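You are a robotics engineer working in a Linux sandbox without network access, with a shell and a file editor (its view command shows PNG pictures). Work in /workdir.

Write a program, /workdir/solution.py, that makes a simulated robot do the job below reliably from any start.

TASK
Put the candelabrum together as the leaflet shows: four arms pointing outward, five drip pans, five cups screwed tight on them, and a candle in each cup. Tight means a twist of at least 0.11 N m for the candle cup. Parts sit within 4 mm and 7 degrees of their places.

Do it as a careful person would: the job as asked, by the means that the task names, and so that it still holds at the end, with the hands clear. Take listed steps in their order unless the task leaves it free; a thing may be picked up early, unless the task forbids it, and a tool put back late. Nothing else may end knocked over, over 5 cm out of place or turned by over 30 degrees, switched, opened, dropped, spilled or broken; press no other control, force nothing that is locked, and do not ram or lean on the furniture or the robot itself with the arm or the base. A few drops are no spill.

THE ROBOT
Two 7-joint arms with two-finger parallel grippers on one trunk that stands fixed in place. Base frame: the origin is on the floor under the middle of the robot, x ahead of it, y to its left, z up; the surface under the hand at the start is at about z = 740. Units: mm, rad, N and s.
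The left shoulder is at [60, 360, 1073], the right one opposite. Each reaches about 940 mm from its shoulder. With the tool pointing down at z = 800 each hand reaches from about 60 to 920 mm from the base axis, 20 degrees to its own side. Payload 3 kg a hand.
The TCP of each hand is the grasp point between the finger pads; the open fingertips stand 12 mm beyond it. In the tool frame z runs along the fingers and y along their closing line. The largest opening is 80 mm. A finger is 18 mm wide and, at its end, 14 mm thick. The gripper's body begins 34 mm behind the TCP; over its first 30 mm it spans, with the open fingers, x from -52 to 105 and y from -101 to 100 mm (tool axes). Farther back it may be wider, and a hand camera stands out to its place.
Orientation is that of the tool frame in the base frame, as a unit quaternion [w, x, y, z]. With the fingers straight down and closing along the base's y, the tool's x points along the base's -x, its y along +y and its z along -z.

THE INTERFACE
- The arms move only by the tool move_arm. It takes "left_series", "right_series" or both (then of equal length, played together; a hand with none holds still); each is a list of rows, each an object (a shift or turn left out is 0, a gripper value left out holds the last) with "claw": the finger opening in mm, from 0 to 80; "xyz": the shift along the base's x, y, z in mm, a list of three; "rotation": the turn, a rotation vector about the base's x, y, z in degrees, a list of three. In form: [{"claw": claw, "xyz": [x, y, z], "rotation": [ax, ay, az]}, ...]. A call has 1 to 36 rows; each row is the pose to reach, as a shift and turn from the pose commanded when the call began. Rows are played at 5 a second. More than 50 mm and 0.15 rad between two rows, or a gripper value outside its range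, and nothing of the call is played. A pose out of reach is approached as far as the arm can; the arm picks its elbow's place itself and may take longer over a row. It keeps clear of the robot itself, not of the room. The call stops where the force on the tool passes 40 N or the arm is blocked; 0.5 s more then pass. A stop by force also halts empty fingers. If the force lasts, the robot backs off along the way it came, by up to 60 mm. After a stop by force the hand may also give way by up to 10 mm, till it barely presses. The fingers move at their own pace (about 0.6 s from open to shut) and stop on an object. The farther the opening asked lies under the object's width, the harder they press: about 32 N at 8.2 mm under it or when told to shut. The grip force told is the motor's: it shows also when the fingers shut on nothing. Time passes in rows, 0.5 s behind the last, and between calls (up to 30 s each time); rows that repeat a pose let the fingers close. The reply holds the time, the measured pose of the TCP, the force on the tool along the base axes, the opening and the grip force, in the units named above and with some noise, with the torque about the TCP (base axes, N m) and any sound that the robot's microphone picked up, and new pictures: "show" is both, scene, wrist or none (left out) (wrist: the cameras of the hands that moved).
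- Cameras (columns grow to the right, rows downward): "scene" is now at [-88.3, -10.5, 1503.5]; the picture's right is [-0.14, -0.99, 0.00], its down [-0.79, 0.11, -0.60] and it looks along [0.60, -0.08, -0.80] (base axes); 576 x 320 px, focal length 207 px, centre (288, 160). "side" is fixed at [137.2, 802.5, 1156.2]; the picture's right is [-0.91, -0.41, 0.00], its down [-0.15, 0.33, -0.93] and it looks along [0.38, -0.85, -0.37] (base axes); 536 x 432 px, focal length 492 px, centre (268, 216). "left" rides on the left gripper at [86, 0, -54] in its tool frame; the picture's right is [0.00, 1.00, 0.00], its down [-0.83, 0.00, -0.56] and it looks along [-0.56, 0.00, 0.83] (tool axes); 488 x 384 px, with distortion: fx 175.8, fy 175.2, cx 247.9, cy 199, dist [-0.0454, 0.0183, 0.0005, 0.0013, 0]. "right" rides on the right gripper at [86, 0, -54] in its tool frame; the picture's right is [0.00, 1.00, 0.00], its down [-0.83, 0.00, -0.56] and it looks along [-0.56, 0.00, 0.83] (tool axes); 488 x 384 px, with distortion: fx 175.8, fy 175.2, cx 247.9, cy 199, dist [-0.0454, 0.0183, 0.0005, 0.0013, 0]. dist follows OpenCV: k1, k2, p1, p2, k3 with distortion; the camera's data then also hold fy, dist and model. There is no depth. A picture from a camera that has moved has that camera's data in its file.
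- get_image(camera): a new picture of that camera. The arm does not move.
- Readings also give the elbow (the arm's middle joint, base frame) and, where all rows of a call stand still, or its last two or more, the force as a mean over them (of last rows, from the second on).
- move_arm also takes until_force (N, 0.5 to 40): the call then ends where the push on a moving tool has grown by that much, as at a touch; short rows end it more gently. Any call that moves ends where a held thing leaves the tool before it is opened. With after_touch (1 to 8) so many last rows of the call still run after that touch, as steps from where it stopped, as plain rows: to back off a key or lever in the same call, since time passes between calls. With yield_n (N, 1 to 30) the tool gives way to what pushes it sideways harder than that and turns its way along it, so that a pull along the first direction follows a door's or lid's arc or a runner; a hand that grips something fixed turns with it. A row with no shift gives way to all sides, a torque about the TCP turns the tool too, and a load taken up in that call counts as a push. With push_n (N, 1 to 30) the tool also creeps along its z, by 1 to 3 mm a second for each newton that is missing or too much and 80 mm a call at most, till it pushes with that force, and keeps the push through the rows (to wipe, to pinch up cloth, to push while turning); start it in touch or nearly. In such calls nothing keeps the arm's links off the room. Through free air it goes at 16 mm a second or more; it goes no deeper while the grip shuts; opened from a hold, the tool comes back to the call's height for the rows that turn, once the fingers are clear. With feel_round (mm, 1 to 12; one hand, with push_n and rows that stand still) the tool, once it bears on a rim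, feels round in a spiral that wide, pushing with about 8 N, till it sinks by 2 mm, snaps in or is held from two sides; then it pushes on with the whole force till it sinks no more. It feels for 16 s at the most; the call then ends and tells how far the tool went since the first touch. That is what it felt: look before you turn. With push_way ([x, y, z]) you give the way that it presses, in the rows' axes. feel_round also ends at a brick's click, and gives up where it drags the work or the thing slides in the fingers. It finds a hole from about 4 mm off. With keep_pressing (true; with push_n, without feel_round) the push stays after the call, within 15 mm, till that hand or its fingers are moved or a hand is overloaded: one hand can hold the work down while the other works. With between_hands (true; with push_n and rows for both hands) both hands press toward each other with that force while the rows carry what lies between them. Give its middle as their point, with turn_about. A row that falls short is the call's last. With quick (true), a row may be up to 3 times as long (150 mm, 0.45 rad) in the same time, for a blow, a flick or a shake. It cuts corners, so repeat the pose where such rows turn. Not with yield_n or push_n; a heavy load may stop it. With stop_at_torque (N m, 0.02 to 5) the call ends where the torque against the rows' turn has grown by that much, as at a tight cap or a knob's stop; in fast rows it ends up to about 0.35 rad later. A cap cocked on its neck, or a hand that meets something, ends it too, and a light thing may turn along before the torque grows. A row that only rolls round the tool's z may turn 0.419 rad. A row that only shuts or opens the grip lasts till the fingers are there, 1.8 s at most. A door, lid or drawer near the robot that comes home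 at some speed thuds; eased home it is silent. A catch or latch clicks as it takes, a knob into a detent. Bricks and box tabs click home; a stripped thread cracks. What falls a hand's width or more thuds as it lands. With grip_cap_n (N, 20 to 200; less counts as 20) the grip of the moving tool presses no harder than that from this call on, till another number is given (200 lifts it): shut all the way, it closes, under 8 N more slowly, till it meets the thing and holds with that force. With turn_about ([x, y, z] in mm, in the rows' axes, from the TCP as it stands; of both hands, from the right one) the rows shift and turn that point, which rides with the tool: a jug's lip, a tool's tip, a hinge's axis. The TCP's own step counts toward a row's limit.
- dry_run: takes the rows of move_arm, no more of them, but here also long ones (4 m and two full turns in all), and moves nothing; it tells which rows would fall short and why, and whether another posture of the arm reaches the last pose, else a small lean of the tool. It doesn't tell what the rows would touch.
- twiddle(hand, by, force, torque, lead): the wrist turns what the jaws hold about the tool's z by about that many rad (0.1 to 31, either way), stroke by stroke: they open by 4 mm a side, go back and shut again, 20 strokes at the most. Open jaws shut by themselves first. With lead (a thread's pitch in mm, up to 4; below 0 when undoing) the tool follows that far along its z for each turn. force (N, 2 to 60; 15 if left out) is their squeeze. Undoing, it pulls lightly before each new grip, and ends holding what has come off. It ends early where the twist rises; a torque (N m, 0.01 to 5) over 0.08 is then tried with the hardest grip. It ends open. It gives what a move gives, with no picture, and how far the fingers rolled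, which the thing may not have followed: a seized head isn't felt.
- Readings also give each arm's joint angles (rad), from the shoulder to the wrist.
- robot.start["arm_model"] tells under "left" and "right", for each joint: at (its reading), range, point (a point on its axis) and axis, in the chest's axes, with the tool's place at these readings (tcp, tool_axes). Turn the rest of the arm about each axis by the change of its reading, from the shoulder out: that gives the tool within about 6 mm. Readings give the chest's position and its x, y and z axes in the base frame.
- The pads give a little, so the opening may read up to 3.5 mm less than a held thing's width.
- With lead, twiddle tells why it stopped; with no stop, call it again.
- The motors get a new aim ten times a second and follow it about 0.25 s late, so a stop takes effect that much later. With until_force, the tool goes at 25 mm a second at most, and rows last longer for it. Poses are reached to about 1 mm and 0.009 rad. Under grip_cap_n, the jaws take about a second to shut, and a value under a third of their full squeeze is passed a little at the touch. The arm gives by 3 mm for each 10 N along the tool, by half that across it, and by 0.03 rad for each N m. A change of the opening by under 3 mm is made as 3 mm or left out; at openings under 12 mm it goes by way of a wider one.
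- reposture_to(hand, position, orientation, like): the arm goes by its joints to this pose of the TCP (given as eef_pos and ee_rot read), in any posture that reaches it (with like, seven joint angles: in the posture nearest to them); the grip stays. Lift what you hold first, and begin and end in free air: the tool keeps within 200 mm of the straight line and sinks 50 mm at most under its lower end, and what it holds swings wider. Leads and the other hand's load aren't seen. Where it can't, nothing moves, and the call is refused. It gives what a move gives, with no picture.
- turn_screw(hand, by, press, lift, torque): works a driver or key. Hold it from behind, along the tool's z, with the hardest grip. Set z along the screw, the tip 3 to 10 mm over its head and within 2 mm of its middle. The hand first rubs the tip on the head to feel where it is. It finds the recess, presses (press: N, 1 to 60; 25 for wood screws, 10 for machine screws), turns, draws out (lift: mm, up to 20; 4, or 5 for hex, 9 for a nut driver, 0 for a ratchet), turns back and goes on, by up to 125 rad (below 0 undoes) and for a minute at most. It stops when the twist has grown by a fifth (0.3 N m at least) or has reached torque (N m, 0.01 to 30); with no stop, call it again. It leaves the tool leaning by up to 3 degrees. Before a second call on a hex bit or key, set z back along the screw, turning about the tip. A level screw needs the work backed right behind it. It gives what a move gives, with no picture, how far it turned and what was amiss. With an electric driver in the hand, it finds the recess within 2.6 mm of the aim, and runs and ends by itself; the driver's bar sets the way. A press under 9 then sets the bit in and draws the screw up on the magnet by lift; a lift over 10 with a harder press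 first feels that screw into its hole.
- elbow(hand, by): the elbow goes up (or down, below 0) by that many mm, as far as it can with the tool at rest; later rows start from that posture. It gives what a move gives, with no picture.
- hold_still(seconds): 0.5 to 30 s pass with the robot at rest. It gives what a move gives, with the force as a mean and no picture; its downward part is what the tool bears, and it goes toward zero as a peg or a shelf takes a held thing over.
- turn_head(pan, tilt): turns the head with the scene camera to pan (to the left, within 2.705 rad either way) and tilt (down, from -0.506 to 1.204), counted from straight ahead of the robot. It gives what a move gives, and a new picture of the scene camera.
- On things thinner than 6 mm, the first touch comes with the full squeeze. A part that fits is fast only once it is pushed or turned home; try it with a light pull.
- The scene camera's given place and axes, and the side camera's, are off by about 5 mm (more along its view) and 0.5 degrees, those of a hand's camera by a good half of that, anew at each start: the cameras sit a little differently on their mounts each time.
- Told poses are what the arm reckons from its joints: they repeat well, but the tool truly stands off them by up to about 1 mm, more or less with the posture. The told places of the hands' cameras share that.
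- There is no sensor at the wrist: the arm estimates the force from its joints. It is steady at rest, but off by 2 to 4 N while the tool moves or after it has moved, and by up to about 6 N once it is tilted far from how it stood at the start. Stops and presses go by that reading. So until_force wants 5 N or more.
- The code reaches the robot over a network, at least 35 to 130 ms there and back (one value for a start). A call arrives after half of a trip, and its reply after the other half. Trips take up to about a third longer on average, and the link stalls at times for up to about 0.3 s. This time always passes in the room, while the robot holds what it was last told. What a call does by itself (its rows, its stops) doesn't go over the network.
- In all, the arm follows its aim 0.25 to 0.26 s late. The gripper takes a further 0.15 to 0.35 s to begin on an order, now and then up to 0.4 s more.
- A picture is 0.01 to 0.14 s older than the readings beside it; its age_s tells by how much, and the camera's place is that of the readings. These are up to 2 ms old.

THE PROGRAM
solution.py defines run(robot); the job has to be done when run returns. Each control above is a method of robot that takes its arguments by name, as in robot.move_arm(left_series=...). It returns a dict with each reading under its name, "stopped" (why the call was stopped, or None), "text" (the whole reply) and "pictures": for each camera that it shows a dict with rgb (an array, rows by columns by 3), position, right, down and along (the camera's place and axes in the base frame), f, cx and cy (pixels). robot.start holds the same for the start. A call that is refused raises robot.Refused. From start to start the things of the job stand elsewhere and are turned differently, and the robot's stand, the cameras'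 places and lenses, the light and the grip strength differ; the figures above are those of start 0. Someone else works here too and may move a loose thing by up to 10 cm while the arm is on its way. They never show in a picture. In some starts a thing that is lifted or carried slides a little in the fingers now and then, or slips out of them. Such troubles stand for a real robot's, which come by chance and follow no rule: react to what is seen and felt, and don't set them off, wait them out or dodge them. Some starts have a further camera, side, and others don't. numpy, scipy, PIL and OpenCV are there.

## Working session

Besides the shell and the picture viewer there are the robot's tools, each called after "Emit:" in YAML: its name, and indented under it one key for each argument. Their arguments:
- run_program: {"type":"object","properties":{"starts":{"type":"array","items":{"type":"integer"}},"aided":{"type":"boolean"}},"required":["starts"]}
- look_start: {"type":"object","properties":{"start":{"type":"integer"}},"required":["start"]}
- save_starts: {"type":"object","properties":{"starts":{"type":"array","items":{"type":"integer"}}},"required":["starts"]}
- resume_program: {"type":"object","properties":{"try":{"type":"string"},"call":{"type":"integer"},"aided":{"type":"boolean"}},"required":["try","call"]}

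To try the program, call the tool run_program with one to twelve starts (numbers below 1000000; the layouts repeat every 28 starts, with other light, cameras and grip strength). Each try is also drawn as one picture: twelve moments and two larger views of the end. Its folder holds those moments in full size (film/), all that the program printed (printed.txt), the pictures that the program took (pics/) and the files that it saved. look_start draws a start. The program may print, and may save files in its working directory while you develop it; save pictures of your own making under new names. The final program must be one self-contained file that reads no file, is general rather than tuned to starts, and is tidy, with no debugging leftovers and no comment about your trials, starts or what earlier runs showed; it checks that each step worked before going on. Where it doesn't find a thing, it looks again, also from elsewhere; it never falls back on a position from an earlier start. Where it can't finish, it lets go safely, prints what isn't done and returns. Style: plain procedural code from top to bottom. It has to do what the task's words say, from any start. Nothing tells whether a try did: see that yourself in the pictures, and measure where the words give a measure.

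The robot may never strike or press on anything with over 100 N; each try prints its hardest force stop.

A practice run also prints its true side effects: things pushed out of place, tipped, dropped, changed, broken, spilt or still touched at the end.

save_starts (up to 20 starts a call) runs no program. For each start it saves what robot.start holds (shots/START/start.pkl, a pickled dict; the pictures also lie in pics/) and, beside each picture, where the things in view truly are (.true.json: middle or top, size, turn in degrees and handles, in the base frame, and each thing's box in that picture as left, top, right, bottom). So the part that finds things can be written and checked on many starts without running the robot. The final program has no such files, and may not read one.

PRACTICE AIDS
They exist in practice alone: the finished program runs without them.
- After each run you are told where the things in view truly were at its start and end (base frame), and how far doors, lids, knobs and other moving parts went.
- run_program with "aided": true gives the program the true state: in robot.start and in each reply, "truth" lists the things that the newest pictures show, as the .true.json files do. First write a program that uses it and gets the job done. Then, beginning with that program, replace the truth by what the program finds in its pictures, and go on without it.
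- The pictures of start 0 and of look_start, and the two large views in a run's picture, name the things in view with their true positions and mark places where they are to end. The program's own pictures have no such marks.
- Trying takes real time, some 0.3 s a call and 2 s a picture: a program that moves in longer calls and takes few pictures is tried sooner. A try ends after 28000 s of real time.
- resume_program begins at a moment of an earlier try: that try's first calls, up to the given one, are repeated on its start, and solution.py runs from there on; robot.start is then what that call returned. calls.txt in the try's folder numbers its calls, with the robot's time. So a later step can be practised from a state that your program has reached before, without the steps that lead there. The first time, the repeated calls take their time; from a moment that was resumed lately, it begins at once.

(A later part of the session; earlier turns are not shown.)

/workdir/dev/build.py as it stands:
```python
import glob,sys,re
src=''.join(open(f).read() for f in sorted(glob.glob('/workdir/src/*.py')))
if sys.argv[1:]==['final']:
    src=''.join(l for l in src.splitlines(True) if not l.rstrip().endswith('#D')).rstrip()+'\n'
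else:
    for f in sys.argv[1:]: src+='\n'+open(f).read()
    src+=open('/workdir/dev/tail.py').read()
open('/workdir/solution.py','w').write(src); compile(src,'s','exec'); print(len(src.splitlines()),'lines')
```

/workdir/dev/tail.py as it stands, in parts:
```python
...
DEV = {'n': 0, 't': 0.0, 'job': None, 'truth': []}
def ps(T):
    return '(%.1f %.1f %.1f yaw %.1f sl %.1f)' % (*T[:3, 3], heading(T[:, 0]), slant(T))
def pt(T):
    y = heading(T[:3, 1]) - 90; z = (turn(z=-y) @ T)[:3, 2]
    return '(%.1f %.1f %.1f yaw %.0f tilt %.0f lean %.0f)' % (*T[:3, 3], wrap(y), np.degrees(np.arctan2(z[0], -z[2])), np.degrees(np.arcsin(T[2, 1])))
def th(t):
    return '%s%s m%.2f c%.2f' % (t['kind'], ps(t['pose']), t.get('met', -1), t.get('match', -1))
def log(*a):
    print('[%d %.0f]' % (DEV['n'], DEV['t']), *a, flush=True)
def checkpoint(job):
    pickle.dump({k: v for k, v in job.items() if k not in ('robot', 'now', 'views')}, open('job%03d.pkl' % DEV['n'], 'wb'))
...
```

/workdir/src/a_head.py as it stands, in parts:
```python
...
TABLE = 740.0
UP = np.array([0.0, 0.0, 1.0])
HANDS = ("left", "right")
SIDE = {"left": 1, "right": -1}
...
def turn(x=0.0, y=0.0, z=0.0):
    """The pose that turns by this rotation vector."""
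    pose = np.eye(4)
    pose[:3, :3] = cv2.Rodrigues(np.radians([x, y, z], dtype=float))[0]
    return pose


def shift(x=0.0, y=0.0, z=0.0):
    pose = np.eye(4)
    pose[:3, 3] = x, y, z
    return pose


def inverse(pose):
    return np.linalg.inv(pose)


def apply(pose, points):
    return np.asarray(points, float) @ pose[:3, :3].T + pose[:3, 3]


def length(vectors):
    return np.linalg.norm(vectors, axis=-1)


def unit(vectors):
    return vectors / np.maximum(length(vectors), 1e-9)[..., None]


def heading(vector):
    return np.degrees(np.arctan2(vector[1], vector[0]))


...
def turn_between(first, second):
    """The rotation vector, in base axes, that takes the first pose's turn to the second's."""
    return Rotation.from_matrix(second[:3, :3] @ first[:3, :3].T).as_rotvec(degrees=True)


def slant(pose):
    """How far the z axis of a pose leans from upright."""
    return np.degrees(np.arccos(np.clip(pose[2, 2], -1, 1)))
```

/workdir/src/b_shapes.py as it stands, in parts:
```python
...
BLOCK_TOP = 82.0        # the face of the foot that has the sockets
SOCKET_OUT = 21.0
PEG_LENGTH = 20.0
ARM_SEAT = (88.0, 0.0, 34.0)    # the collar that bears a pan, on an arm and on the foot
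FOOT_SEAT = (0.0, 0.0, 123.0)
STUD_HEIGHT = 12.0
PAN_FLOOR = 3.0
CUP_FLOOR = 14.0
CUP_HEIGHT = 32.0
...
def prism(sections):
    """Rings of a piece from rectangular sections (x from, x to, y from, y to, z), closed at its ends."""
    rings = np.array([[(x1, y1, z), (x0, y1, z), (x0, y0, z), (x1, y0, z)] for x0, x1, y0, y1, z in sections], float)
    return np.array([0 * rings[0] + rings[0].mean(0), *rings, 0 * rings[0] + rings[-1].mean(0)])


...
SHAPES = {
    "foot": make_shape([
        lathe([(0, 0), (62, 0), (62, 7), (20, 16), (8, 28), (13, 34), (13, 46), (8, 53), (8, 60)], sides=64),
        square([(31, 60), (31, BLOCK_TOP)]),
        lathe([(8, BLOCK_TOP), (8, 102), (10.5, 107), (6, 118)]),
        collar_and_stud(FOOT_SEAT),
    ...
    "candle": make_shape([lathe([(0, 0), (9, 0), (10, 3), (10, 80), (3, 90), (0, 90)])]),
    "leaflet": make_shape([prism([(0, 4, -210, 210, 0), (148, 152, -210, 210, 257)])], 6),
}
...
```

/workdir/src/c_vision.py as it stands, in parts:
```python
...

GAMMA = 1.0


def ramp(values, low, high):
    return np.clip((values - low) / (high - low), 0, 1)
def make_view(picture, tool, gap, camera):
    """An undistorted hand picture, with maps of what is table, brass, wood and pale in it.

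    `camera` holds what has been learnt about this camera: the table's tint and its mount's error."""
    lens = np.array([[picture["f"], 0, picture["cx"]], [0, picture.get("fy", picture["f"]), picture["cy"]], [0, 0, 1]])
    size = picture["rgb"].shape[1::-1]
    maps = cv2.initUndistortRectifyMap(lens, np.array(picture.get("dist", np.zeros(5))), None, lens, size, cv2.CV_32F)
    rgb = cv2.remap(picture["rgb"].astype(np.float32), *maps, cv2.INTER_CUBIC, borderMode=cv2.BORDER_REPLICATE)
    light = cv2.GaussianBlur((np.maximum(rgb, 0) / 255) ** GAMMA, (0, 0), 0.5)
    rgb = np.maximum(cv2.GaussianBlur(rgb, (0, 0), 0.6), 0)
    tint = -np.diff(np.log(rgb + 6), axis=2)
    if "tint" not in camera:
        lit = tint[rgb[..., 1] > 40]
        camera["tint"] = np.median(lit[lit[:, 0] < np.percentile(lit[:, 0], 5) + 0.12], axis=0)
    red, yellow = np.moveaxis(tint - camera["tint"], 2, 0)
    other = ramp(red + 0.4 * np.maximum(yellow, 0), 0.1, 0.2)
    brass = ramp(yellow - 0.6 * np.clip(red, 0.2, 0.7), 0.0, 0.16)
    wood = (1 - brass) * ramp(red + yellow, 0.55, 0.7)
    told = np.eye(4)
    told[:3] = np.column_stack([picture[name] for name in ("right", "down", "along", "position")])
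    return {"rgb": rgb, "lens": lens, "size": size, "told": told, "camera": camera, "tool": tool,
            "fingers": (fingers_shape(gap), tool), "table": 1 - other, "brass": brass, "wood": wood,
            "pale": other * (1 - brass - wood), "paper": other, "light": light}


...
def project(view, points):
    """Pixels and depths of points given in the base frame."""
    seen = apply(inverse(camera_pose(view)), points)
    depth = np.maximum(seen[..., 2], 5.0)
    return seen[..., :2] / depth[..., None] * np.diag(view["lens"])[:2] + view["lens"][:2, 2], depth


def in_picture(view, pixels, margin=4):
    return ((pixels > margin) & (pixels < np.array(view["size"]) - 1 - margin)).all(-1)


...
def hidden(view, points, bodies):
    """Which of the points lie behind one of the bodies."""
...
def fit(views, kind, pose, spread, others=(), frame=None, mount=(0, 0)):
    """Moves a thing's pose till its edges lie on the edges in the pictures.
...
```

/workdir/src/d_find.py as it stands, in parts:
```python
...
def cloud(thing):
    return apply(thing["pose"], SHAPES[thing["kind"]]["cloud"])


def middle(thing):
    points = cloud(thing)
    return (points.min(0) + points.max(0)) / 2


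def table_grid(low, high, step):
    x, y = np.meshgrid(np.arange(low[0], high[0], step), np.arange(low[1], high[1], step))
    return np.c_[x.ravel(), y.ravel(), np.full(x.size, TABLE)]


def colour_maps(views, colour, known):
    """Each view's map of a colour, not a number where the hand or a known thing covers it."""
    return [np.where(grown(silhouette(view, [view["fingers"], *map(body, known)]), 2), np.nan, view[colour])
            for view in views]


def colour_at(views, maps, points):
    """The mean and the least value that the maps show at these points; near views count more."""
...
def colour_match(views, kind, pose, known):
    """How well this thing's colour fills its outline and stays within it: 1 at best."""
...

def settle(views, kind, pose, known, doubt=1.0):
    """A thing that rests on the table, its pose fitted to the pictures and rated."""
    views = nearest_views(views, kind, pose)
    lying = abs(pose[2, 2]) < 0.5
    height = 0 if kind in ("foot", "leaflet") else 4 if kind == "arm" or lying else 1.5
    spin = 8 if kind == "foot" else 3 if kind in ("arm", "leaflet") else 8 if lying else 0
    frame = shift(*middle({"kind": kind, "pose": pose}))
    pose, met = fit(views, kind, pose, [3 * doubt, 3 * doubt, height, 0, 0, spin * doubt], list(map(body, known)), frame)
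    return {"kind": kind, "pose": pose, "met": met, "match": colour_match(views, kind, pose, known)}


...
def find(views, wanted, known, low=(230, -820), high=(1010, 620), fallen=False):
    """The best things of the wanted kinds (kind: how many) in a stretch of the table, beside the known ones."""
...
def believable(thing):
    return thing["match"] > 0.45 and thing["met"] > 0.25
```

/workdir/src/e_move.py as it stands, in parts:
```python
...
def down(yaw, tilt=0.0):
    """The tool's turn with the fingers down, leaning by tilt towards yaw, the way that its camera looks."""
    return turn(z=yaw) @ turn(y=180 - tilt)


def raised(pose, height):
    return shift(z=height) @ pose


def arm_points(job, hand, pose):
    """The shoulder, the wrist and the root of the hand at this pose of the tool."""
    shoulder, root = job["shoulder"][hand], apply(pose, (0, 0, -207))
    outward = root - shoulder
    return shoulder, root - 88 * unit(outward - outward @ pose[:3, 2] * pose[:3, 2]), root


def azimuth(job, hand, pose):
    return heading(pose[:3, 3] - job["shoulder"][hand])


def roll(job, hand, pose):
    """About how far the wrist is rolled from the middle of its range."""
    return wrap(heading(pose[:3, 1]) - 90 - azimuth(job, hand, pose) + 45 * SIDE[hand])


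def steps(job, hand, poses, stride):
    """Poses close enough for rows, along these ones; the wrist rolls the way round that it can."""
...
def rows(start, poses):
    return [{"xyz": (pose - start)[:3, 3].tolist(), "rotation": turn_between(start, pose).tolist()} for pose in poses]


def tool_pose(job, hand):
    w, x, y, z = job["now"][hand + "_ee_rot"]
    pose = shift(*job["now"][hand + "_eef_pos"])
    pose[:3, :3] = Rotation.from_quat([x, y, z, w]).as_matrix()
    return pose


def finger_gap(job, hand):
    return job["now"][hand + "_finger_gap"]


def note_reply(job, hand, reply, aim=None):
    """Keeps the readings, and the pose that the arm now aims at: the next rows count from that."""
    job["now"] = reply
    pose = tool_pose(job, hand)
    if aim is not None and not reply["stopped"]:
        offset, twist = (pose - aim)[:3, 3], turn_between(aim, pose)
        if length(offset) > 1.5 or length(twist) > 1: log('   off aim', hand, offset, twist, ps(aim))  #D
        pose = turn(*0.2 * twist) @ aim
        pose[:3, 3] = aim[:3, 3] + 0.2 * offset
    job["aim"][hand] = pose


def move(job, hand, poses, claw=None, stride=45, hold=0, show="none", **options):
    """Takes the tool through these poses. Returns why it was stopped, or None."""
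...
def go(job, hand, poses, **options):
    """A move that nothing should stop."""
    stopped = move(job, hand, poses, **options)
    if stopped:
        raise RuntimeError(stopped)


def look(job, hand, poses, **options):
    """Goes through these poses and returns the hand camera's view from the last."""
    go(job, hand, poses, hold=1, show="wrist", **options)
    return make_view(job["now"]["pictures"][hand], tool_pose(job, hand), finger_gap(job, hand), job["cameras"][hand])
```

View /workdir/view/a1.0.png

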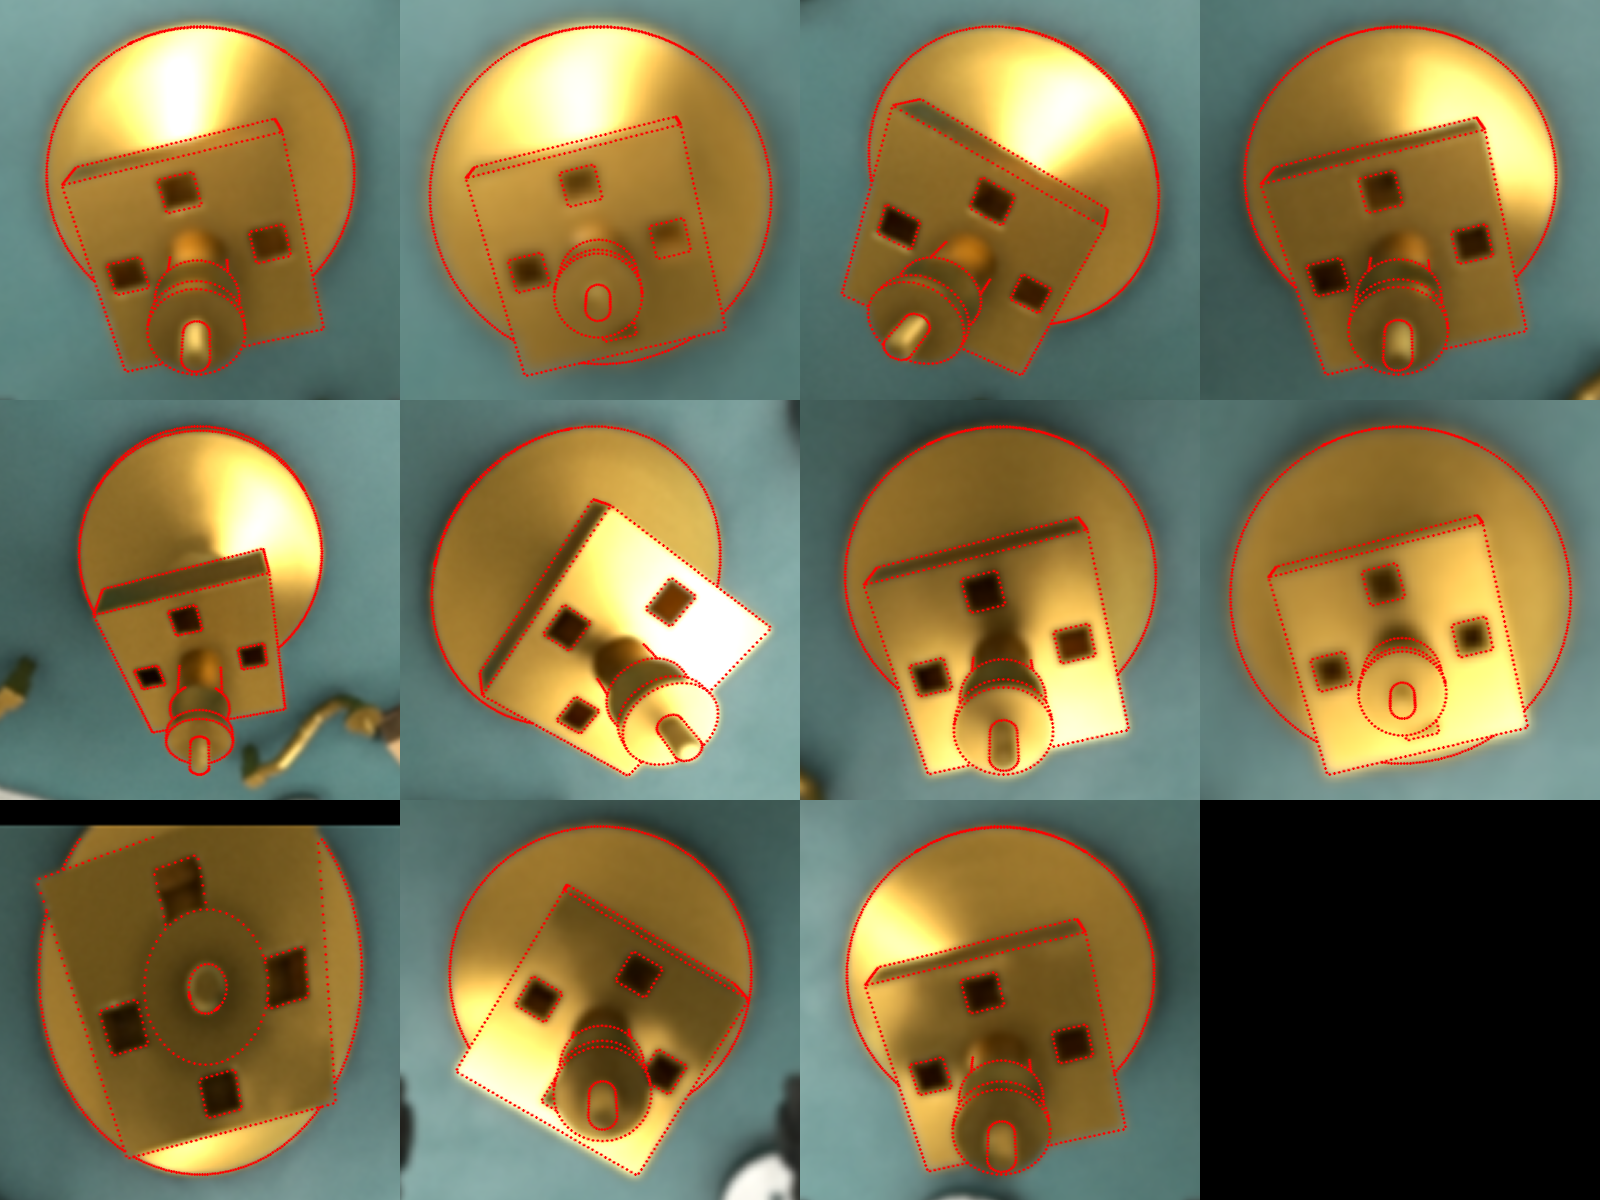

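```bash
cd /workdir && python3 - <<'E'
import re
def sub(f,a,b):
    s=open(f).read(); assert a in s,(f,a); open(f,'w').write(s.replace(a,b))
sub('src/b_shapes.py','(0.0, 0.0, 123.0)','(0.0, 0.0, 122.0)')
sub('src/b_shapes.py','(62, 0), (62, 7), (20, 16), (8, 28), (13, 34), (13, 46), (8, 53), (8, 60)','(61.1, 0), (61.1, 9), (20, 16), (8, 28), (13, 34), (13, 46), (8, 53), (8, 62)')
sub('src/b_shapes.py','(31, 60)','(31, 62)')
sub('src/b_shapes.py','prism([(0, 4, -210, 210, 0), (148, 152, -210, 210, 257)])], 6)','prism([(0.576 * z, 0.576 * z + 4, -210, 210, z) for z in np.linspace(0, 257, 18)])], 10)')
sub('src/c_vision.py','GAMMA = 1.0\n\n\n','')
sub('src/c_vision.py','** GAMMA','** 2.2')
sub('src/d_find.py','''    pose, met = fit(views, kind, pose, [3 * doubt, 3 * doubt, height, 0, 0, spin * doubt], list(map(body, known)), frame)''',
'''    lean = 1.5 if kind == "arm" or lying else 0
    pose, met = fit(views, kind, pose, [3, 3, height, lean, lean, spin], list(map(body, known)), frame)''')
sub('src/d_find.py','known, doubt=1.0)','known)')
sub('src/e_move.py','''        pose = turn(*0.2 * twist) @ aim
        pose[:3, 3] = aim[:3, 3] + 0.2 * offset
''','''        if length(offset) < 4:
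            pose = turn(*0.2 * twist) @ aim
            pose[:3, 3] = aim[:3, 3] + 0.2 * offset
''')
sub('dev/tail.py',"flush=True)","file=open('log.txt', 'a'))")
E
cat >> src/d_find.py <<'E'
def wood_points(views):
    """Points that may lie in the wooden jig and rack."""
    grid = table_grid((230, -820), (1010, 620), 6)
    points = np.vstack([grid + height * UP for height in (5, 16, 26)])
    return points[colour_at(views, colour_maps(views, "wood", []), points)[0] > 0.7]


E
cat > src/f_plan.py <<'E'
# ---------------------------------------------------------------- choosing grips and ways

# The gripper's body, the box on its one side and the camera on its other, by two corners each.
HAND_BOXES = [((-19, -102, -50), (19, 102, -34)), ((-32, -104, -145), (32, 104, -50)),
              ((-52, -18, -84), (0, 18, -38)), ((72, -16, -90), (105, 16, -43)), ((30, -16, -100), (116, 16, -58))]
PINCH = {"arm": (2, 0, 32), "pan": (0, 0, 7), "cup": (0, 0, 22), "candle": (0, 0, 68)}
WIDTH = {"arm": 14, "pan": 49, "cup": 29, "candle": 20}
BEST_TILT = {"arm": 12, "pan": -12, "cup": 0, "candle": 0}
SPARE = 12      # how much wider than a part the fingers open
HOVER = 50      # the height over a grip from which the hand looks before and after it
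REACH = 716     # from the shoulder to the wrist


def obstacles(job, but=None):
    return np.vstack([cloud(thing) for thing in job["things"] if thing is not but])


def hand_boxes(gap):
    return np.array([((-x, side * gap / 2, back), (x, side * (gap / 2 + thick), front))
                     for side in (1, -1) for x, thick, back, front in ((9, 15, -6, 12), (11, 27, -36, -6))] + HAND_BOXES)


def box_heights(pose, boxes):
    """How high each box is over the table."""
    return apply(pose, boxes.mean(1))[:, 2] - abs(boxes[:, 1] - boxes[:, 0]) @ abs(pose[2, :3]) / 2 - TABLE


def clearance(points, pose, boxes):
    """The least distance, up to 30 mm, between the points and boxes that ride on the tool."""
    points = apply(inverse(pose), points)
    points = points[((points > boxes.min((0, 1)) - 30) & (points < boxes.max((0, 1)) + 30)).all(1)]
    beyond = abs(points[:, None] - boxes.mean(1)) - abs(boxes[:, 1] - boxes[:, 0]) / 2
    return length(np.maximum(beyond, 0)).min(initial=30)


def arm_clearance(job, hand, points, pose):
    """The same for the wrist and the forearm, taken as a chain of balls."""
    shoulder, wrist, root = arm_points(job, hand, pose)
    balls = np.array([apply(pose, (0, 0, -150)), root, *[wrist + d * unit(shoulder - wrist) for d in (0, 70, 140, 210)]])
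    points = points[points[:, 2] > balls[:, 2].min() - 100]
    return min(length(points[:, None] - balls).min(initial=100), balls[:, 2].min() - TABLE) - 70


def effort(job, hand, pose, gap, points):
    """How awkward it is for a hand to come down to this pose; infinite if it can't."""
    shoulder, wrist, root = arm_points(job, hand, pose)
    stretch, rolled, boxes = length(wrist - shoulder), abs(roll(job, hand, pose)), hand_boxes(gap)
    heights = box_heights(pose, boxes)
    if not 230 < stretch < REACH or rolled > 145 or root[0] < 220 or heights[:4].min() < 1 or heights[4:].min() < 3:
        return np.inf
    room = arm_clearance(job, hand, points, pose)
    points = points[length(points - pose[:3, 3]) < 240]
    for height in (0, 20, 45, 80):
        room = min(room, clearance(points, raised(pose, height), boxes))
        if room < 2.5:
            return np.inf
    return (max(0, stretch - 640, 320 - stretch) / 20 + (rolled / 130) ** 4 + max(0, 320 - root[0]) / 60
            + 14 / room + 14 / max(clearance(job["wood"], pose, boxes), 1.5))


def grips(thing, tilts, leans):
    """Ways to take a thing, as (awkwardness, width, tool poses that all hold it alike)."""
    kind, pose = thing["kind"], thing["pose"]
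    if kind == "arm":
        along = heading(pose[:, 0])
        ways = [(3, 22, np.subtract(ARM_SEAT, 2 * UP), [along + side]) for side in (90, -90)]
        if slant(pose) < 20:
            ways += [(0, WIDTH[kind], PINCH[kind], [along + side]) for side in (0, 180)]
    elif 25 < slant(pose) < 155:
        ways = [(0, WIDTH[kind], PINCH[kind], [heading(pose[:, 2]) + side]) for side in (0, 180)]
    else:
        ways = [(0, WIDTH[kind], PINCH[kind], range(0, 360, 15))]
    for (cost, width, pinch, yaws), tilt, lean in product(ways, tilts, leans):
        poses = [shift(*apply(pose, pinch)) @ turn(z=yaw) @ turn(x=lean) @ down(0, tilt) for yaw in yaws]
        back = max(4, (box_heights(poses[0], hand_boxes(width + SPARE))[:4].min() - 2) / poses[0][2, 2])
        poses = [tool @ shift(z=-back) for tool in poses]
        if back < 11 and clearance(cloud(thing), poses[0], hand_boxes(width + SPARE)) > 1.5:
            yield cost + abs(tilt - BEST_TILT[kind]) / 15 + abs(lean) / 2, width, poses


def seat_goals(job, thing, held, width):
    """Tool poses that put a part, held like this, into the open places: (awkwardness, pose, place)."""
    kind = thing["kind"]
    return [(0, seat(job, kind, place) @ turn(z=spin) @ inverse(held), place)
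            for place in open_places(job, kind) if width == WIDTH[kind]
            for spin in ([0] if kind == "arm" else range(0, 360, 20))]


def table_goals(job, thing, held, width):
    """The same for free spots of the table. A part that is upside down is first laid on its side;
    one that rights itself may be let go a little askew."""
    askew = {"arm": 5, "pan": 20, "cup": 20, "candle": 0}[thing["kind"]] if slant(thing["pose"]) > 25 else 0
    lacks = [(abs(lack) / 4, lack) for lack in range(-askew, askew + 1, 5)]
    if slant(thing["pose"]) > 135:
        lacks = [(cost, side * (90 + lack)) for cost, lack in lacks for side in (1, -1) if lack >= 0]
    goals = []
    for cost, lack in lacks:
        tool = inverse(held) @ turn(y=lack)
        points = apply(tool @ held, SHAPES[thing["kind"]]["cloud"])
        tool = shift(*-points.mean(0)[:2], -points[:, 2].min()) @ tool
        if box_heights(raised(tool, TABLE), hand_boxes(width)).min() > 1:
            goals += [(cost, shift(*spot) @ turn(z=spin) @ tool, None)
                      for spot in job["spots"] for spin in range(0, 360, 30)]
    return goals


def free_spots(job, but):
    """A few spots of the table with room round them, which both hands reach if that can be."""
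    points = np.vstack([obstacles(job, but), job["wood"], *map(cloud, finished(job, ORDER))])
    spots = table_grid((330, -450), (760, 450), 15)
    room = cKDTree(points[:, :2]).query(spots[:, :2])[0]
    farther = np.max([length((spots - job["shoulder"][hand])[:, :2]) for hand in HANDS], axis=0)
    worth = np.minimum(room, 85) - np.maximum(farther - 700, 0) / 5
    chosen = []
    for _ in range(3):
        chosen.append(spots[worth.argmax()])
        worth[length(spots - chosen[-1]) < 60] -= 12
    return chosen


def reaches(job, hand, poses):
    """Whether the arm gets to the last of these poses, by the robot's own reckoning."""
    series = rows(job["aim"][hand], steps(job, hand, [job["aim"][hand], *poses], 300))
    try:
        reply = job["robot"].dry_run(**{hand + "_series": series})
    except job["robot"].Refused:
        return False
    if hand + " hand would fall short" in reply: log('   dry', len(series), pt(poses[-1]), reply['text'])  #D
    return str(len(series)) not in re.findall(r"\d+", str(reply.get(hand + " hand would fall short")).split("(")[0])


def best_goal(job, hand, thing, held, width, goals, points):
    return min(((cost + effort(job, hand, pose, width + SPARE, points) + job["whim"] * job["random"].random(), pose, place)
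                for cost, pose, place in goals(job, thing, held, width)), key=lambda goal: goal[0], default=(np.inf,) * 3)


def make_plan(job, thing, goals):
    """The hand, grip and goal with which a thing is best moved, or None."""
    points = obstacles(job, thing)
    for tilts, leans in (((-24, -12, 0, 12, 18), [0]), (range(-60, 41, 5), [0]), ((-12, 0, 12), (-12, -6, 6, 12))):
        plans = []
        for (cost, width, poses), hand in product(grips(thing, tilts, leans), HANDS):
            efforts = [effort(job, hand, pose, width + SPARE, points) + job["whim"] * job["random"].random()
                       for pose in poses]
            if min(efforts) < np.inf:
                grip = poses[np.argmin(efforts)]
                later, goal, place = best_goal(job, hand, thing, inverse(grip) @ thing["pose"], width, goals, points)
                plans.append({"cost": cost + min(efforts) + later, "hand": hand, "thing": thing, "grip": grip,
                              "width": width, "goal": goal, "place": place})
        for plan in sorted(plans, key=lambda plan: plan["cost"])[:5]:
            way = [raised(plan["grip"], 100), plan["grip"]]
            if plan["cost"] < np.inf and reaches(job, plan["hand"], way):
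                if reaches(job, plan["hand"], way + [raised(plan["goal"], 60), plan["goal"]]):
                    return plan
    return None


def within_reach(job, hand, pose):
    """The pose, drawn towards the shoulder as far as that is needed."""
    for _ in range(100):
        shoulder, wrist, _ = arm_points(job, hand, pose)
        if length(wrist - shoulder) < REACH:
            break
        pose = shift(*3 * unit((shoulder - wrist)[:2])) @ pose
    return pose


def route(job, hand, end):
    """The corners of a way to this pose that keeps the hand, and what it holds, well over everything."""
    boxes, points = hand_boxes(finger_gap(job, hand)), obstacles(job)
    if job["load"] and job["load"]["hand"] == hand:
        load = apply(job["load"]["held"], SHAPES[job["load"]["thing"]["kind"]]["cloud"])
        boxes = np.vstack([boxes, [[load.min(0), load.max(0)]]])
    for height in np.arange(TABLE + 70, TABLE + 380, 15):
        corners = [within_reach(job, hand, raised(pose, max(0, height - pose[2, 3]))) for pose in (job["aim"][hand], end)]
        if all(box_heights(pose, boxes).min() > 58 and clearance(points, pose, boxes) > 15
               and arm_clearance(job, hand, points, pose) > 5 for pose in corners[:1] + steps(job, hand, corners, 20)):
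            break
    return corners + [end]


def park(job, hand):
    pose = shift(400, 500 * SIDE[hand], TABLE + 320) @ down(0)
    if length((job["aim"][hand] - pose)[:3, 3]) > 20:
        go(job, hand, route(job, hand, pose) if job["things"] else [pose])


def look_from(job, hand, pose, **options):
    """Gets the other arm out of the way, travels to this pose and returns the view from there."""
    park(job, HANDS[hand == "left"])
    return look(job, hand, route(job, hand, within_reach(job, hand, pose)), **options)


E
cat > src/g_see.py <<'E'
# ---------------------------------------------------------------- keeping track of the things

ORDER = ("arm", "pan", "cup", "candle")
COUNT = {"arm": 4, "pan": 5, "cup": 5, "candle": 5}
BEARER = {"arm": "foot", "pan": "arm", "cup": "pan", "candle": "cup"}
CENTRE = 4      # places 0 to 3 are those on the arms


def loose(job, kinds=ORDER):
    return [thing for thing in job["things"] if thing["kind"] in kinds and "place" not in thing]


def mounted(job, kind, place):
    return next((thing for thing in job["things"] if (thing["kind"], thing.get("place")) == (kind, place)), None)


def forget(job, thing):
    job["things"] = [other for other in job["things"] if other is not thing]


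def neighbours(job, thing):
    return [other for other in job["things"] if other is not thing and length(middle(other) - middle(thing)) < 170]


def open_places(job, kind):
    """The places that this kind may go to next: the centre comes last, as it would be in the hand's way."""
    places = [place for place in range(COUNT[kind]) if not mounted(job, kind, place)]
    return [place for place in places if place != CENTRE or kind == "pan"] or places


def bearer(job, kind, place):
    return mounted(job, BEARER[kind], place) or job["foot"]


def seat_offset(kind, place):
    """Where a part sits on the one that bears it."""
    return {"arm": turn(z=90 * place) @ shift(SOCKET_OUT, 0, BLOCK_TOP - PEG_LENGTH),
            "pan": shift(*(FOOT_SEAT if place == CENTRE else ARM_SEAT)),
            "cup": shift(z=PAN_FLOOR), "candle": shift(z=CUP_FLOOR)}[kind]


def seat(job, kind, place):
    pose = bearer(job, kind, place)["pose"] @ seat_offset(kind, place)
    return shift(*pose[:3, 3]) @ turn(z=heading(pose[:, 0]))


def finished(job, kinds):
    """The parts of the first kinds, where the leaflet has them."""
    parts = []
    for place in range(5):
        pose = job["foot"]["pose"]
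        for kind in kinds[place == CENTRE:]:
            pose = pose @ seat_offset(kind, place)
            parts.append({"kind": kind, "pose": pose, "place": place})
    return parts


def missing(job):
    counts = {kind: COUNT[kind] - sum(thing["kind"] == kind for thing in job["things"]) for kind in ORDER}
    return {kind: count for kind, count in counts.items() if count > 0}


def share_seen(view, thing, others):
    points = cloud(thing)[::6]
    return (in_picture(view, project(view, points)[0]) & ~hidden(view, points, [view["fingers"], *map(body, others)])).mean()


def refresh(job, views, things):
    """Measures these loose things anew where the views show them, and forgets those that are gone."""
    for thing in things:
        others = neighbours(job, thing)
        if max(share_seen(view, thing, others) for view in views) > 0.7:
            anew = settle(views, thing["kind"], thing["pose"], others)
            log('   refresh', th(anew), 'by', (anew['pose'] - thing['pose'])[:3, 3], '' if believable(anew) else 'GONE')  #D
            if believable(anew):
                thing.update(anew)
            else:
                forget(job, thing)
                job["last seen"].append(middle(thing))


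def find_missing(job, views, **stretch):
    found = find(views, missing(job), job["things"], **stretch)
    for thing in found: log('   found', th(thing))  #D
    job["things"] += found


def scan_table(job):
    """Views of the whole table from both hands; each scan takes them from other places."""
    views = []
    for hand, ys in (("left", (40, 330)), ("right", (-230, -520))):
        park(job, HANDS[hand == "left"])
        for x, y, tilt in ((520, ys[0], -30), (700, ys[0], -10), (700, ys[1], -10), (520, ys[1], -30)):
            dx, dy, yaw = job["random"].uniform(-50, 50, 3) * (job["scans"] > 0)
            pose = within_reach(job, hand, shift(x + dx, y + dy, TABLE + 300) @ down(yaw, tilt))
            views.append(look(job, hand, route(job, hand, pose) if job["things"] else [pose], claw=80))
    job["scans"] += 1
    return views


def views_round(job, hand, point, stands):
    """Views of a point from these (roll, tilt, height over the table) stands, made higher where things are near."""
    views, points = [], obstacles(job)
    for rolled, tilt, height in stands:
        pose = shift(point[0], point[1], TABLE + height)
        pose = pose @ down(azimuth(job, hand, pose) - 45 * SIDE[hand] + rolled, tilt)
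        while effort(job, hand, within_reach(job, hand, pose), 80, points) > 7 and pose[2, 3] < TABLE + 300:
            pose = raised(pose, 20)
        views.append(look_from(job, hand, pose, claw=80))
    return views


def calibrate(job, hand):
    """Learns how this hand's camera sits on its mount, from views all round the foot."""
    foot = job["foot"]
    views = views_round(job, hand, foot["pose"][:3, 3], [(SIDE[hand] * rolled, tilt, height) for rolled, tilt, height in (
        (125, -15, 175), (45, -10, 280), (40, 12, 180), (-45, -20, 175), (-125, -15, 175), (-120, -15, 280))])
    for _ in range(2):
        foot["pose"], met = fit(views, "foot", foot["pose"], [3, 3, 0.4, 0, 0, 3], mount=(2.5, 0.3))
    log('cal', hand, ps(foot['pose']), met, job['cameras'][hand]['error'][:3, 3], turn_between(np.eye(4), job['cameras'][hand]['error']))  #D
    if met < 0.45:
        raise RuntimeError("the foot isn't where it seemed to be")
    return views


def survey(job):
    """Finds the foot, the leaflet and the parts, and calibrates the cameras on the way."""
    views = scan_table(job)
    job["things"] = find(views, {"foot": 1}, [])
    if not job["things"]:
        raise RuntimeError("the foot wasn't found")
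    job["foot"] = job["things"][0]
    centre = job["foot"]["pose"][:2, 3]
    behind = {"low": centre + (100, -200), "high": centre + (420, 200)}
    job["things"] += find(views, {"leaflet": 1}, [job["foot"]], **behind)
    views += calibrate(job, "right")[1::4] + calibrate(job, "left")[1::4]
    job["things"] = [job["foot"]] + find(views, {"leaflet": 1}, [job["foot"]], **behind)
    job["wood"] = wood_points(views)
    log([th(t) for t in job['things']], len(job['wood']))  #D
    find_missing(job, views)
    job["surveyed"] = True


def search(job):
    """Looks for the missing parts: where one was last seen, else all over the table."""
    if job["last seen"]:
        point = np.maximum(job["last seen"].pop(), (350, -700, 0))
        hand = HANDS[int(point[1] < 0)]
        views = views_round(job, hand, point, [(SIDE[hand] * rolled, -15, 200) for rolled in (110, 0, -110)])
        stretch = {"low": point[:2] - 220, "high": point[:2] + 220}
    else:
        views, stretch = scan_table(job), {}
    find_missing(job, views, fallen=True, **stretch)
    if not missing(job):
        job["last seen"].clear()


E
cat > src/h_job.py <<'E'
# ---------------------------------------------------------------- handling the parts

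# How far a part goes down into its place, and how much of that is left to be screwed.
DEPTH = {"arm": PEG_LENGTH, "pan": STUD_HEIGHT, "cup": STUD_HEIGHT - PAN_FLOOR, "candle": CUP_HEIGHT - CUP_FLOOR}
THREAD = 3.0
TOUCH = 7       # N
TIGHT = 0.2     # N m


def measure_load(job, view):
    """Finds out how the part sits in the fingers now."""
    load, tool = job["load"], view["tool"]
    kind = load["thing"]["kind"]
    if abs(finger_gap(job, load["hand"]) - load["width"]) > 4.5:
        raise RuntimeError(f"the {kind} isn't rightly in the fingers")
    pose, met = fit([view], kind, tool @ load["held"], [2, 0.5, 2, 1.5, 4, 1.5], frame=tool)
    log('   held', kind, 'gap', finger_gap(job, load['hand']), 'met %.2f' % met, 'by', (inverse(tool) @ pose - load['held'])[:3, 3], turn_between(load['held'], inverse(tool) @ pose))  #D
    load["held"] = inverse(tool) @ pose
    return met


def pick_up(job, plan):
    """Looks at the part from close by, takes it and lifts it."""
    hand, thing, opening = plan["hand"], plan["thing"], plan["width"] + SPARE
    before = thing["pose"]
    view = look_from(job, hand, raised(plan["grip"], HOVER), claw=opening)
    refresh(job, [view], [thing] + [other for other in neighbours(job, thing) if any(other is part for part in loose(job))])
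    held = inverse(plan["grip"]) @ before
    grip = turn(z=turn_between(before, thing["pose"])[2]) @ plan["grip"]
    grip[:3, 3] = (thing["pose"] @ inverse(held))[:3, 3]
    grip = raised(grip, max(0, 1.5 - box_heights(grip, hand_boxes(opening)).min()))
    if not any(other is thing for other in job["things"]) or length((grip - plan["grip"])[:3, 3]) > 12:
        raise RuntimeError(f"the {thing['kind']} isn't where it was")
    if clearance(obstacles(job, thing), grip, hand_boxes(opening)) < 1.5:
        raise RuntimeError(f"there is no room for this grip on the {thing['kind']}")
    go(job, hand, [raised(grip, 32)], stride=15)
    if move(job, hand, [grip], stride=5, until_force=TOUCH + 2) and job["aim"][hand][2, 3] > grip[2, 3] + 3:
        raise RuntimeError(f"the hand met something on its way down to the {thing['kind']}")
    go(job, hand, [job["aim"][hand]], claw=0, hold=2)
    forget(job, thing)
    job["load"] = {**plan, "held": inverse(tool_pose(job, hand)) @ thing["pose"]}
    go(job, hand, [raised(grip, 24)], stride=8)
    measure_load(job, look(job, hand, [within_reach(job, hand, raised(grip, 62))], stride=20))


def lower(job, hand, goal, depth):
    """Lowers the held part from over the goal till it touches. Returns how far it is from being there."""
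    go(job, hand, [raised(goal, depth + 14), raised(goal, depth + 4)], stride=15)
    stopped = move(job, hand, [raised(goal, -5)], stride=2.5, until_force=TOUCH)
    log('   lowered', (tool_pose(job, hand) - goal)[:3, 3], job['now'][hand + '_wrist_force'], bool(stopped))  #D
    if finger_gap(job, hand) < job["load"]["width"] - 5:
        raise RuntimeError(stopped or "the part has left the fingers")
    return tool_pose(job, hand)[2, 3] - goal[2, 3]


def let_go(job):
    """Opens the fingers and lifts the hand. Returns the part and a view of it."""
    load, hand = job["load"], job["load"]["hand"]
    thing = {"kind": load["thing"]["kind"], "pose": tool_pose(job, hand) @ load["held"]}
    go(job, hand, [job["aim"][hand]], claw=load["width"] + SPARE, hold=2)
    job["load"] = None
    job["things"].append(thing)
    go(job, hand, [raised(job["aim"][hand], 25)], stride=10)
    return thing, look(job, hand, [within_reach(job, hand, raised(job["aim"][hand], HOVER - 25))])


def set_down(job):
    """Puts the held part on a free spot of the table."""
    load, hand = job["load"], job["load"]["hand"]
    job["spots"] = free_spots(job, None)
    cost, goal, _ = best_goal(job, hand, load["thing"], load["held"], load["width"], table_goals, obstacles(job))
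    if cost == np.inf:
        goal = shift(*job["spots"][0]) @ down(0)
        lowest = apply(goal @ load["held"], SHAPES[load["thing"]["kind"]]["cloud"])[:, 2].min()
        goal = raised(goal, max(TABLE - lowest, 12))
    log('  set down', pt(goal), cost)  #D
    go(job, hand, route(job, hand, raised(goal, 40)))
    lower(job, hand, goal, 15)
    thing, view = let_go(job)
    refresh(job, [view], [thing])


def measure_mounted(job, view, thing):
    """Measures the foot or a part on it anew. Returns whether the view shows it there."""
    others = neighbours(job, thing)
    if job["load"]:
        others.append({"kind": job["load"]["thing"]["kind"], "pose": view["tool"] @ job["load"]["held"]})
    spread = {"foot": [2, 2, 1, 0, 0, 1], "arm": [1.5, 1.5, 2, 1, 1, 2.5]}.get(thing["kind"], [3, 3, 2, 1, 1, 0])
    pose, met = fit([view], thing["kind"], thing["pose"], spread, list(map(body, others)))
    log('   mounted', thing['kind'], ps(pose), 'met %.2f match %.2f' % (met, colour_match([view], thing['kind'], pose, others)), 'by', (pose - thing['pose'])[:3, 3])  #D
    if met > 0.35:
        thing["pose"] = pose
    return met > 0.35


def put_in(job):
    """Puts the held part into its place, lets go and sees that it sits there."""
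    load, hand, place = job["load"], job["load"]["hand"], job["load"]["place"]
    kind, goal = load["thing"]["kind"], load["goal"]
    proud = THREAD if kind == "cup" else 0
    for attempt in range(3):
        ahead = 0 if kind == "arm" else 25 * np.cross(goal[:3, 1], UP)
        view = look_from(job, hand, shift(*ahead + (DEPTH[kind] + 25) * UP) @ goal)
        measure_load(job, view)
        if not measure_mounted(job, view, bearer(job, kind, place)):
            raise RuntimeError(f"the place for the {kind} isn't where it was")
        target = seat(job, kind, place)
        spin = 0 if kind == "arm" else heading(goal[:, 1]) - heading((target @ inverse(load["held"]))[:, 1])
        goal = raised(target @ turn(z=spin) @ inverse(load["held"]), proud)
        log('   goal', pt(goal), 'target', ps(target))  #D
        if clearance(obstacles(job), goal, hand_boxes(load["width"] + SPARE)) < 1:
            raise RuntimeError(f"the {kind} sits too far askew in the fingers")
        left = lower(job, hand, goal, DEPTH[kind] - proud)
        if left > 3:
            move(job, hand, [job["aim"][hand]], hold=2, push_n=9, feel_round=3, push_way=[0, 0, -1])
            note_reply(job, hand, job["now"])
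            log('   FELT', (tool_pose(job, hand) - goal)[:3, 3], job['now'][hand + '_wrist_force'])  #D
            left = job["aim"][hand][2, 3] - goal[2, 3]
        if abs(left) < 4:
            break
        go(job, hand, [raised(job["aim"][hand], DEPTH[kind] + 10 - left)], stride=8)
    else:
        raise RuntimeError(f"the {kind} won't go into its place")
    if kind == "candle":
        true = next(part for part in finished(job, ORDER) if (part["kind"], part["place"]) == (kind, place))
        across = true["pose"][:3, 1] * (place != CENTRE)
        move(job, hand, [shift(*across * (across @ (true["pose"] - target)[:3, 3])) @ job["aim"][hand]], stride=2,
             until_force=TOUCH)
    thing, view = let_go(job)
    if not measure_mounted(job, view, thing) or abs(thing["pose"][2, 3] - target[2, 3] - proud) > 4:
        raise RuntimeError(f"the {kind} doesn't sit in its place")
    thing["place"] = place


def tighten(job, cup):
    """Screws a cup down till the twist has risen to TIGHT."""
    points, opening = obstacles(job, cup), WIDTH["cup"] + SPARE
    over = shift(*apply(cup["pose"], PINCH["cup"]) + 4 * UP)
    stands = {hand: over @ down(azimuth(job, hand, over) - 45 * SIDE[hand]) for hand in HANDS}
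    hand = min(HANDS, key=lambda hand: effort(job, hand, stands[hand], opening, points)
               + length((job["aim"][hand] - over)[:3, 3]) / 500)
    if not measure_mounted(job, look_from(job, hand, raised(stands[hand], HOVER), claw=opening), cup):
        raise RuntimeError("the cup isn't on its stud")
    grip = stands[hand]
    grip[:3, 3] = apply(cup["pose"], PINCH["cup"]) + 4 * UP
    go(job, hand, [raised(grip, 24)], stride=15)
    go(job, hand, [grip], stride=5, until_force=TOUCH + 2)
    for _ in range(4):
        note_reply(job, hand, job["robot"].twiddle(hand=hand, by=25, force=20, torque=TIGHT, lead=1.0))
        log('   twiddle', hand, job['now'].get('fingers rolled'), job['now'].get('strokes'), (tool_pose(job, hand) - grip)[:3, 3], finger_gap(job, hand))  #D
        if job["now"]["stopped"]:
            break
    tight = "rose to the torque" in str(job["now"]["stopped"])
    go(job, hand, [raised(job["aim"][hand], 25)], stride=10)
    view = look(job, hand, [within_reach(job, hand, raised(grip, HOVER))])
    if not measure_mounted(job, view, cup) or not tight:
        raise RuntimeError("the cup didn't get tight")
    cup["tight"] = True


# ---------------------------------------------------------------- the job

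def hemmed_in(job, thing):
    """Whether the parts that are mounted before this one would keep the hands from it."""
    points = np.vstack([obstacles(job, thing), *map(cloud, finished(job, ORDER[:ORDER.index(thing["kind"]) + 1]))])
    return not any(effort(job, hand, pose, width + SPARE, points) < 4 for _, width, poses in grips(thing, (-24, -12, 0, 12), [0])
                   for pose in poses for hand in HANDS)


def next_step(job):
    """Does the next thing that is to be done. Returns False when there is none."""
    if not job["surveyed"]:
        survey(job)
        return True
    slack = [cup for cup in job["things"] if cup["kind"] == "cup" and "place" in cup and "tight" not in cup]
    if slack:
        log('TIGHTEN', slack[0]['place'])  #D
        tighten(job, slack[0])
        return True
    kind = next((kind for kind in ORDER if open_places(job, kind)), None)
    if kind is None:
        return False
    if missing(job) and (job["last seen"] or job["scans"] < 2 or not loose(job, [kind])):
        log('SEARCH', missing(job), job['last seen'])  #D
        search(job)
        if not loose(job, [kind]):
            raise RuntimeError(f"no {kind} was found")
        return True
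    centre = job["foot"]["pose"][:3, 3]
    near = [thing for thing in loose(job) if length(middle(thing) - centre) < 200 and hemmed_in(job, thing)]
    parts = sorted(loose(job, [kind]), key=lambda thing: (not any(thing is other for other in near), -middle(thing)[1]))
    choices = [(thing, table_goals) for thing in near if thing["kind"] != kind and kind == "arm"]
    for thing, goals in choices + list(product(parts, (seat_goals, table_goals))):
        if goals is table_goals:
            job["spots"] = free_spots(job, thing)
        plan = make_plan(job, thing, goals)
        if plan:
            log('PLAN', th(thing), plan['hand'], pt(plan['grip']), '->', plan['place'], pt(plan['goal']), 'cost %.1f' % plan['cost'])  #D
            pick_up(job, plan)
            (set_down if plan["place"] is None else put_in)(job)
            return True
        log('no plan', th(thing), goals.__name__)  #D
    raise RuntimeError(f"no hand gets at a {kind}")


def recover(job):
    """After a mishap: lifts the hands and puts down what is still held."""
    load = job["load"]
    if load and finger_gap(job, load["hand"]) < 4:
        job["last seen"].append(job["aim"][load["hand"]][:3, 3])
        job["load"] = None
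    for hand in HANDS:
        if job["aim"][hand][2, 3] < TABLE + 260:
            move(job, hand, [within_reach(job, hand, raised(job["aim"][hand], 40))], stride=10)
    if job["load"]:
        set_down(job)


def run(robot):
    chest = np.array(robot.start["chest position"])
    job = {"robot": robot, "now": robot.start, "aim": {}, "things": [], "wood": np.zeros((0, 3)), "load": None,
           "shoulder": {hand: chest + robot.start["arm_model"][hand]["point"][0] for hand in HANDS},
           "cameras": {hand: {"error": np.eye(4)} for hand in HANDS}, "last seen": [], "scans": 0, "surveyed": False,
           "random": np.random.default_rng(0), "whim": 0.0}
    job.update(DEV.get('resume', {}))  #D
    for hand in HANDS:
        note_reply(job, hand, robot.start)
    mishaps, upset = 0, False
    for _ in range(120):
        try:
            if upset:
                recover(job)
            upset = False
            checkpoint(job)  #D
            if not next_step(job):
                break
        except (RuntimeError, robot.Refused) as trouble:
            log('TROUBLE', trouble)  #D
            mishaps, upset = mishaps + 1, True
            if mishaps > 6:
                break
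    print({kind: len(open_places(job, kind)) for kind in ORDER}, mishaps)
E
python3 dev/build.py
```

```text
1235 lines
```

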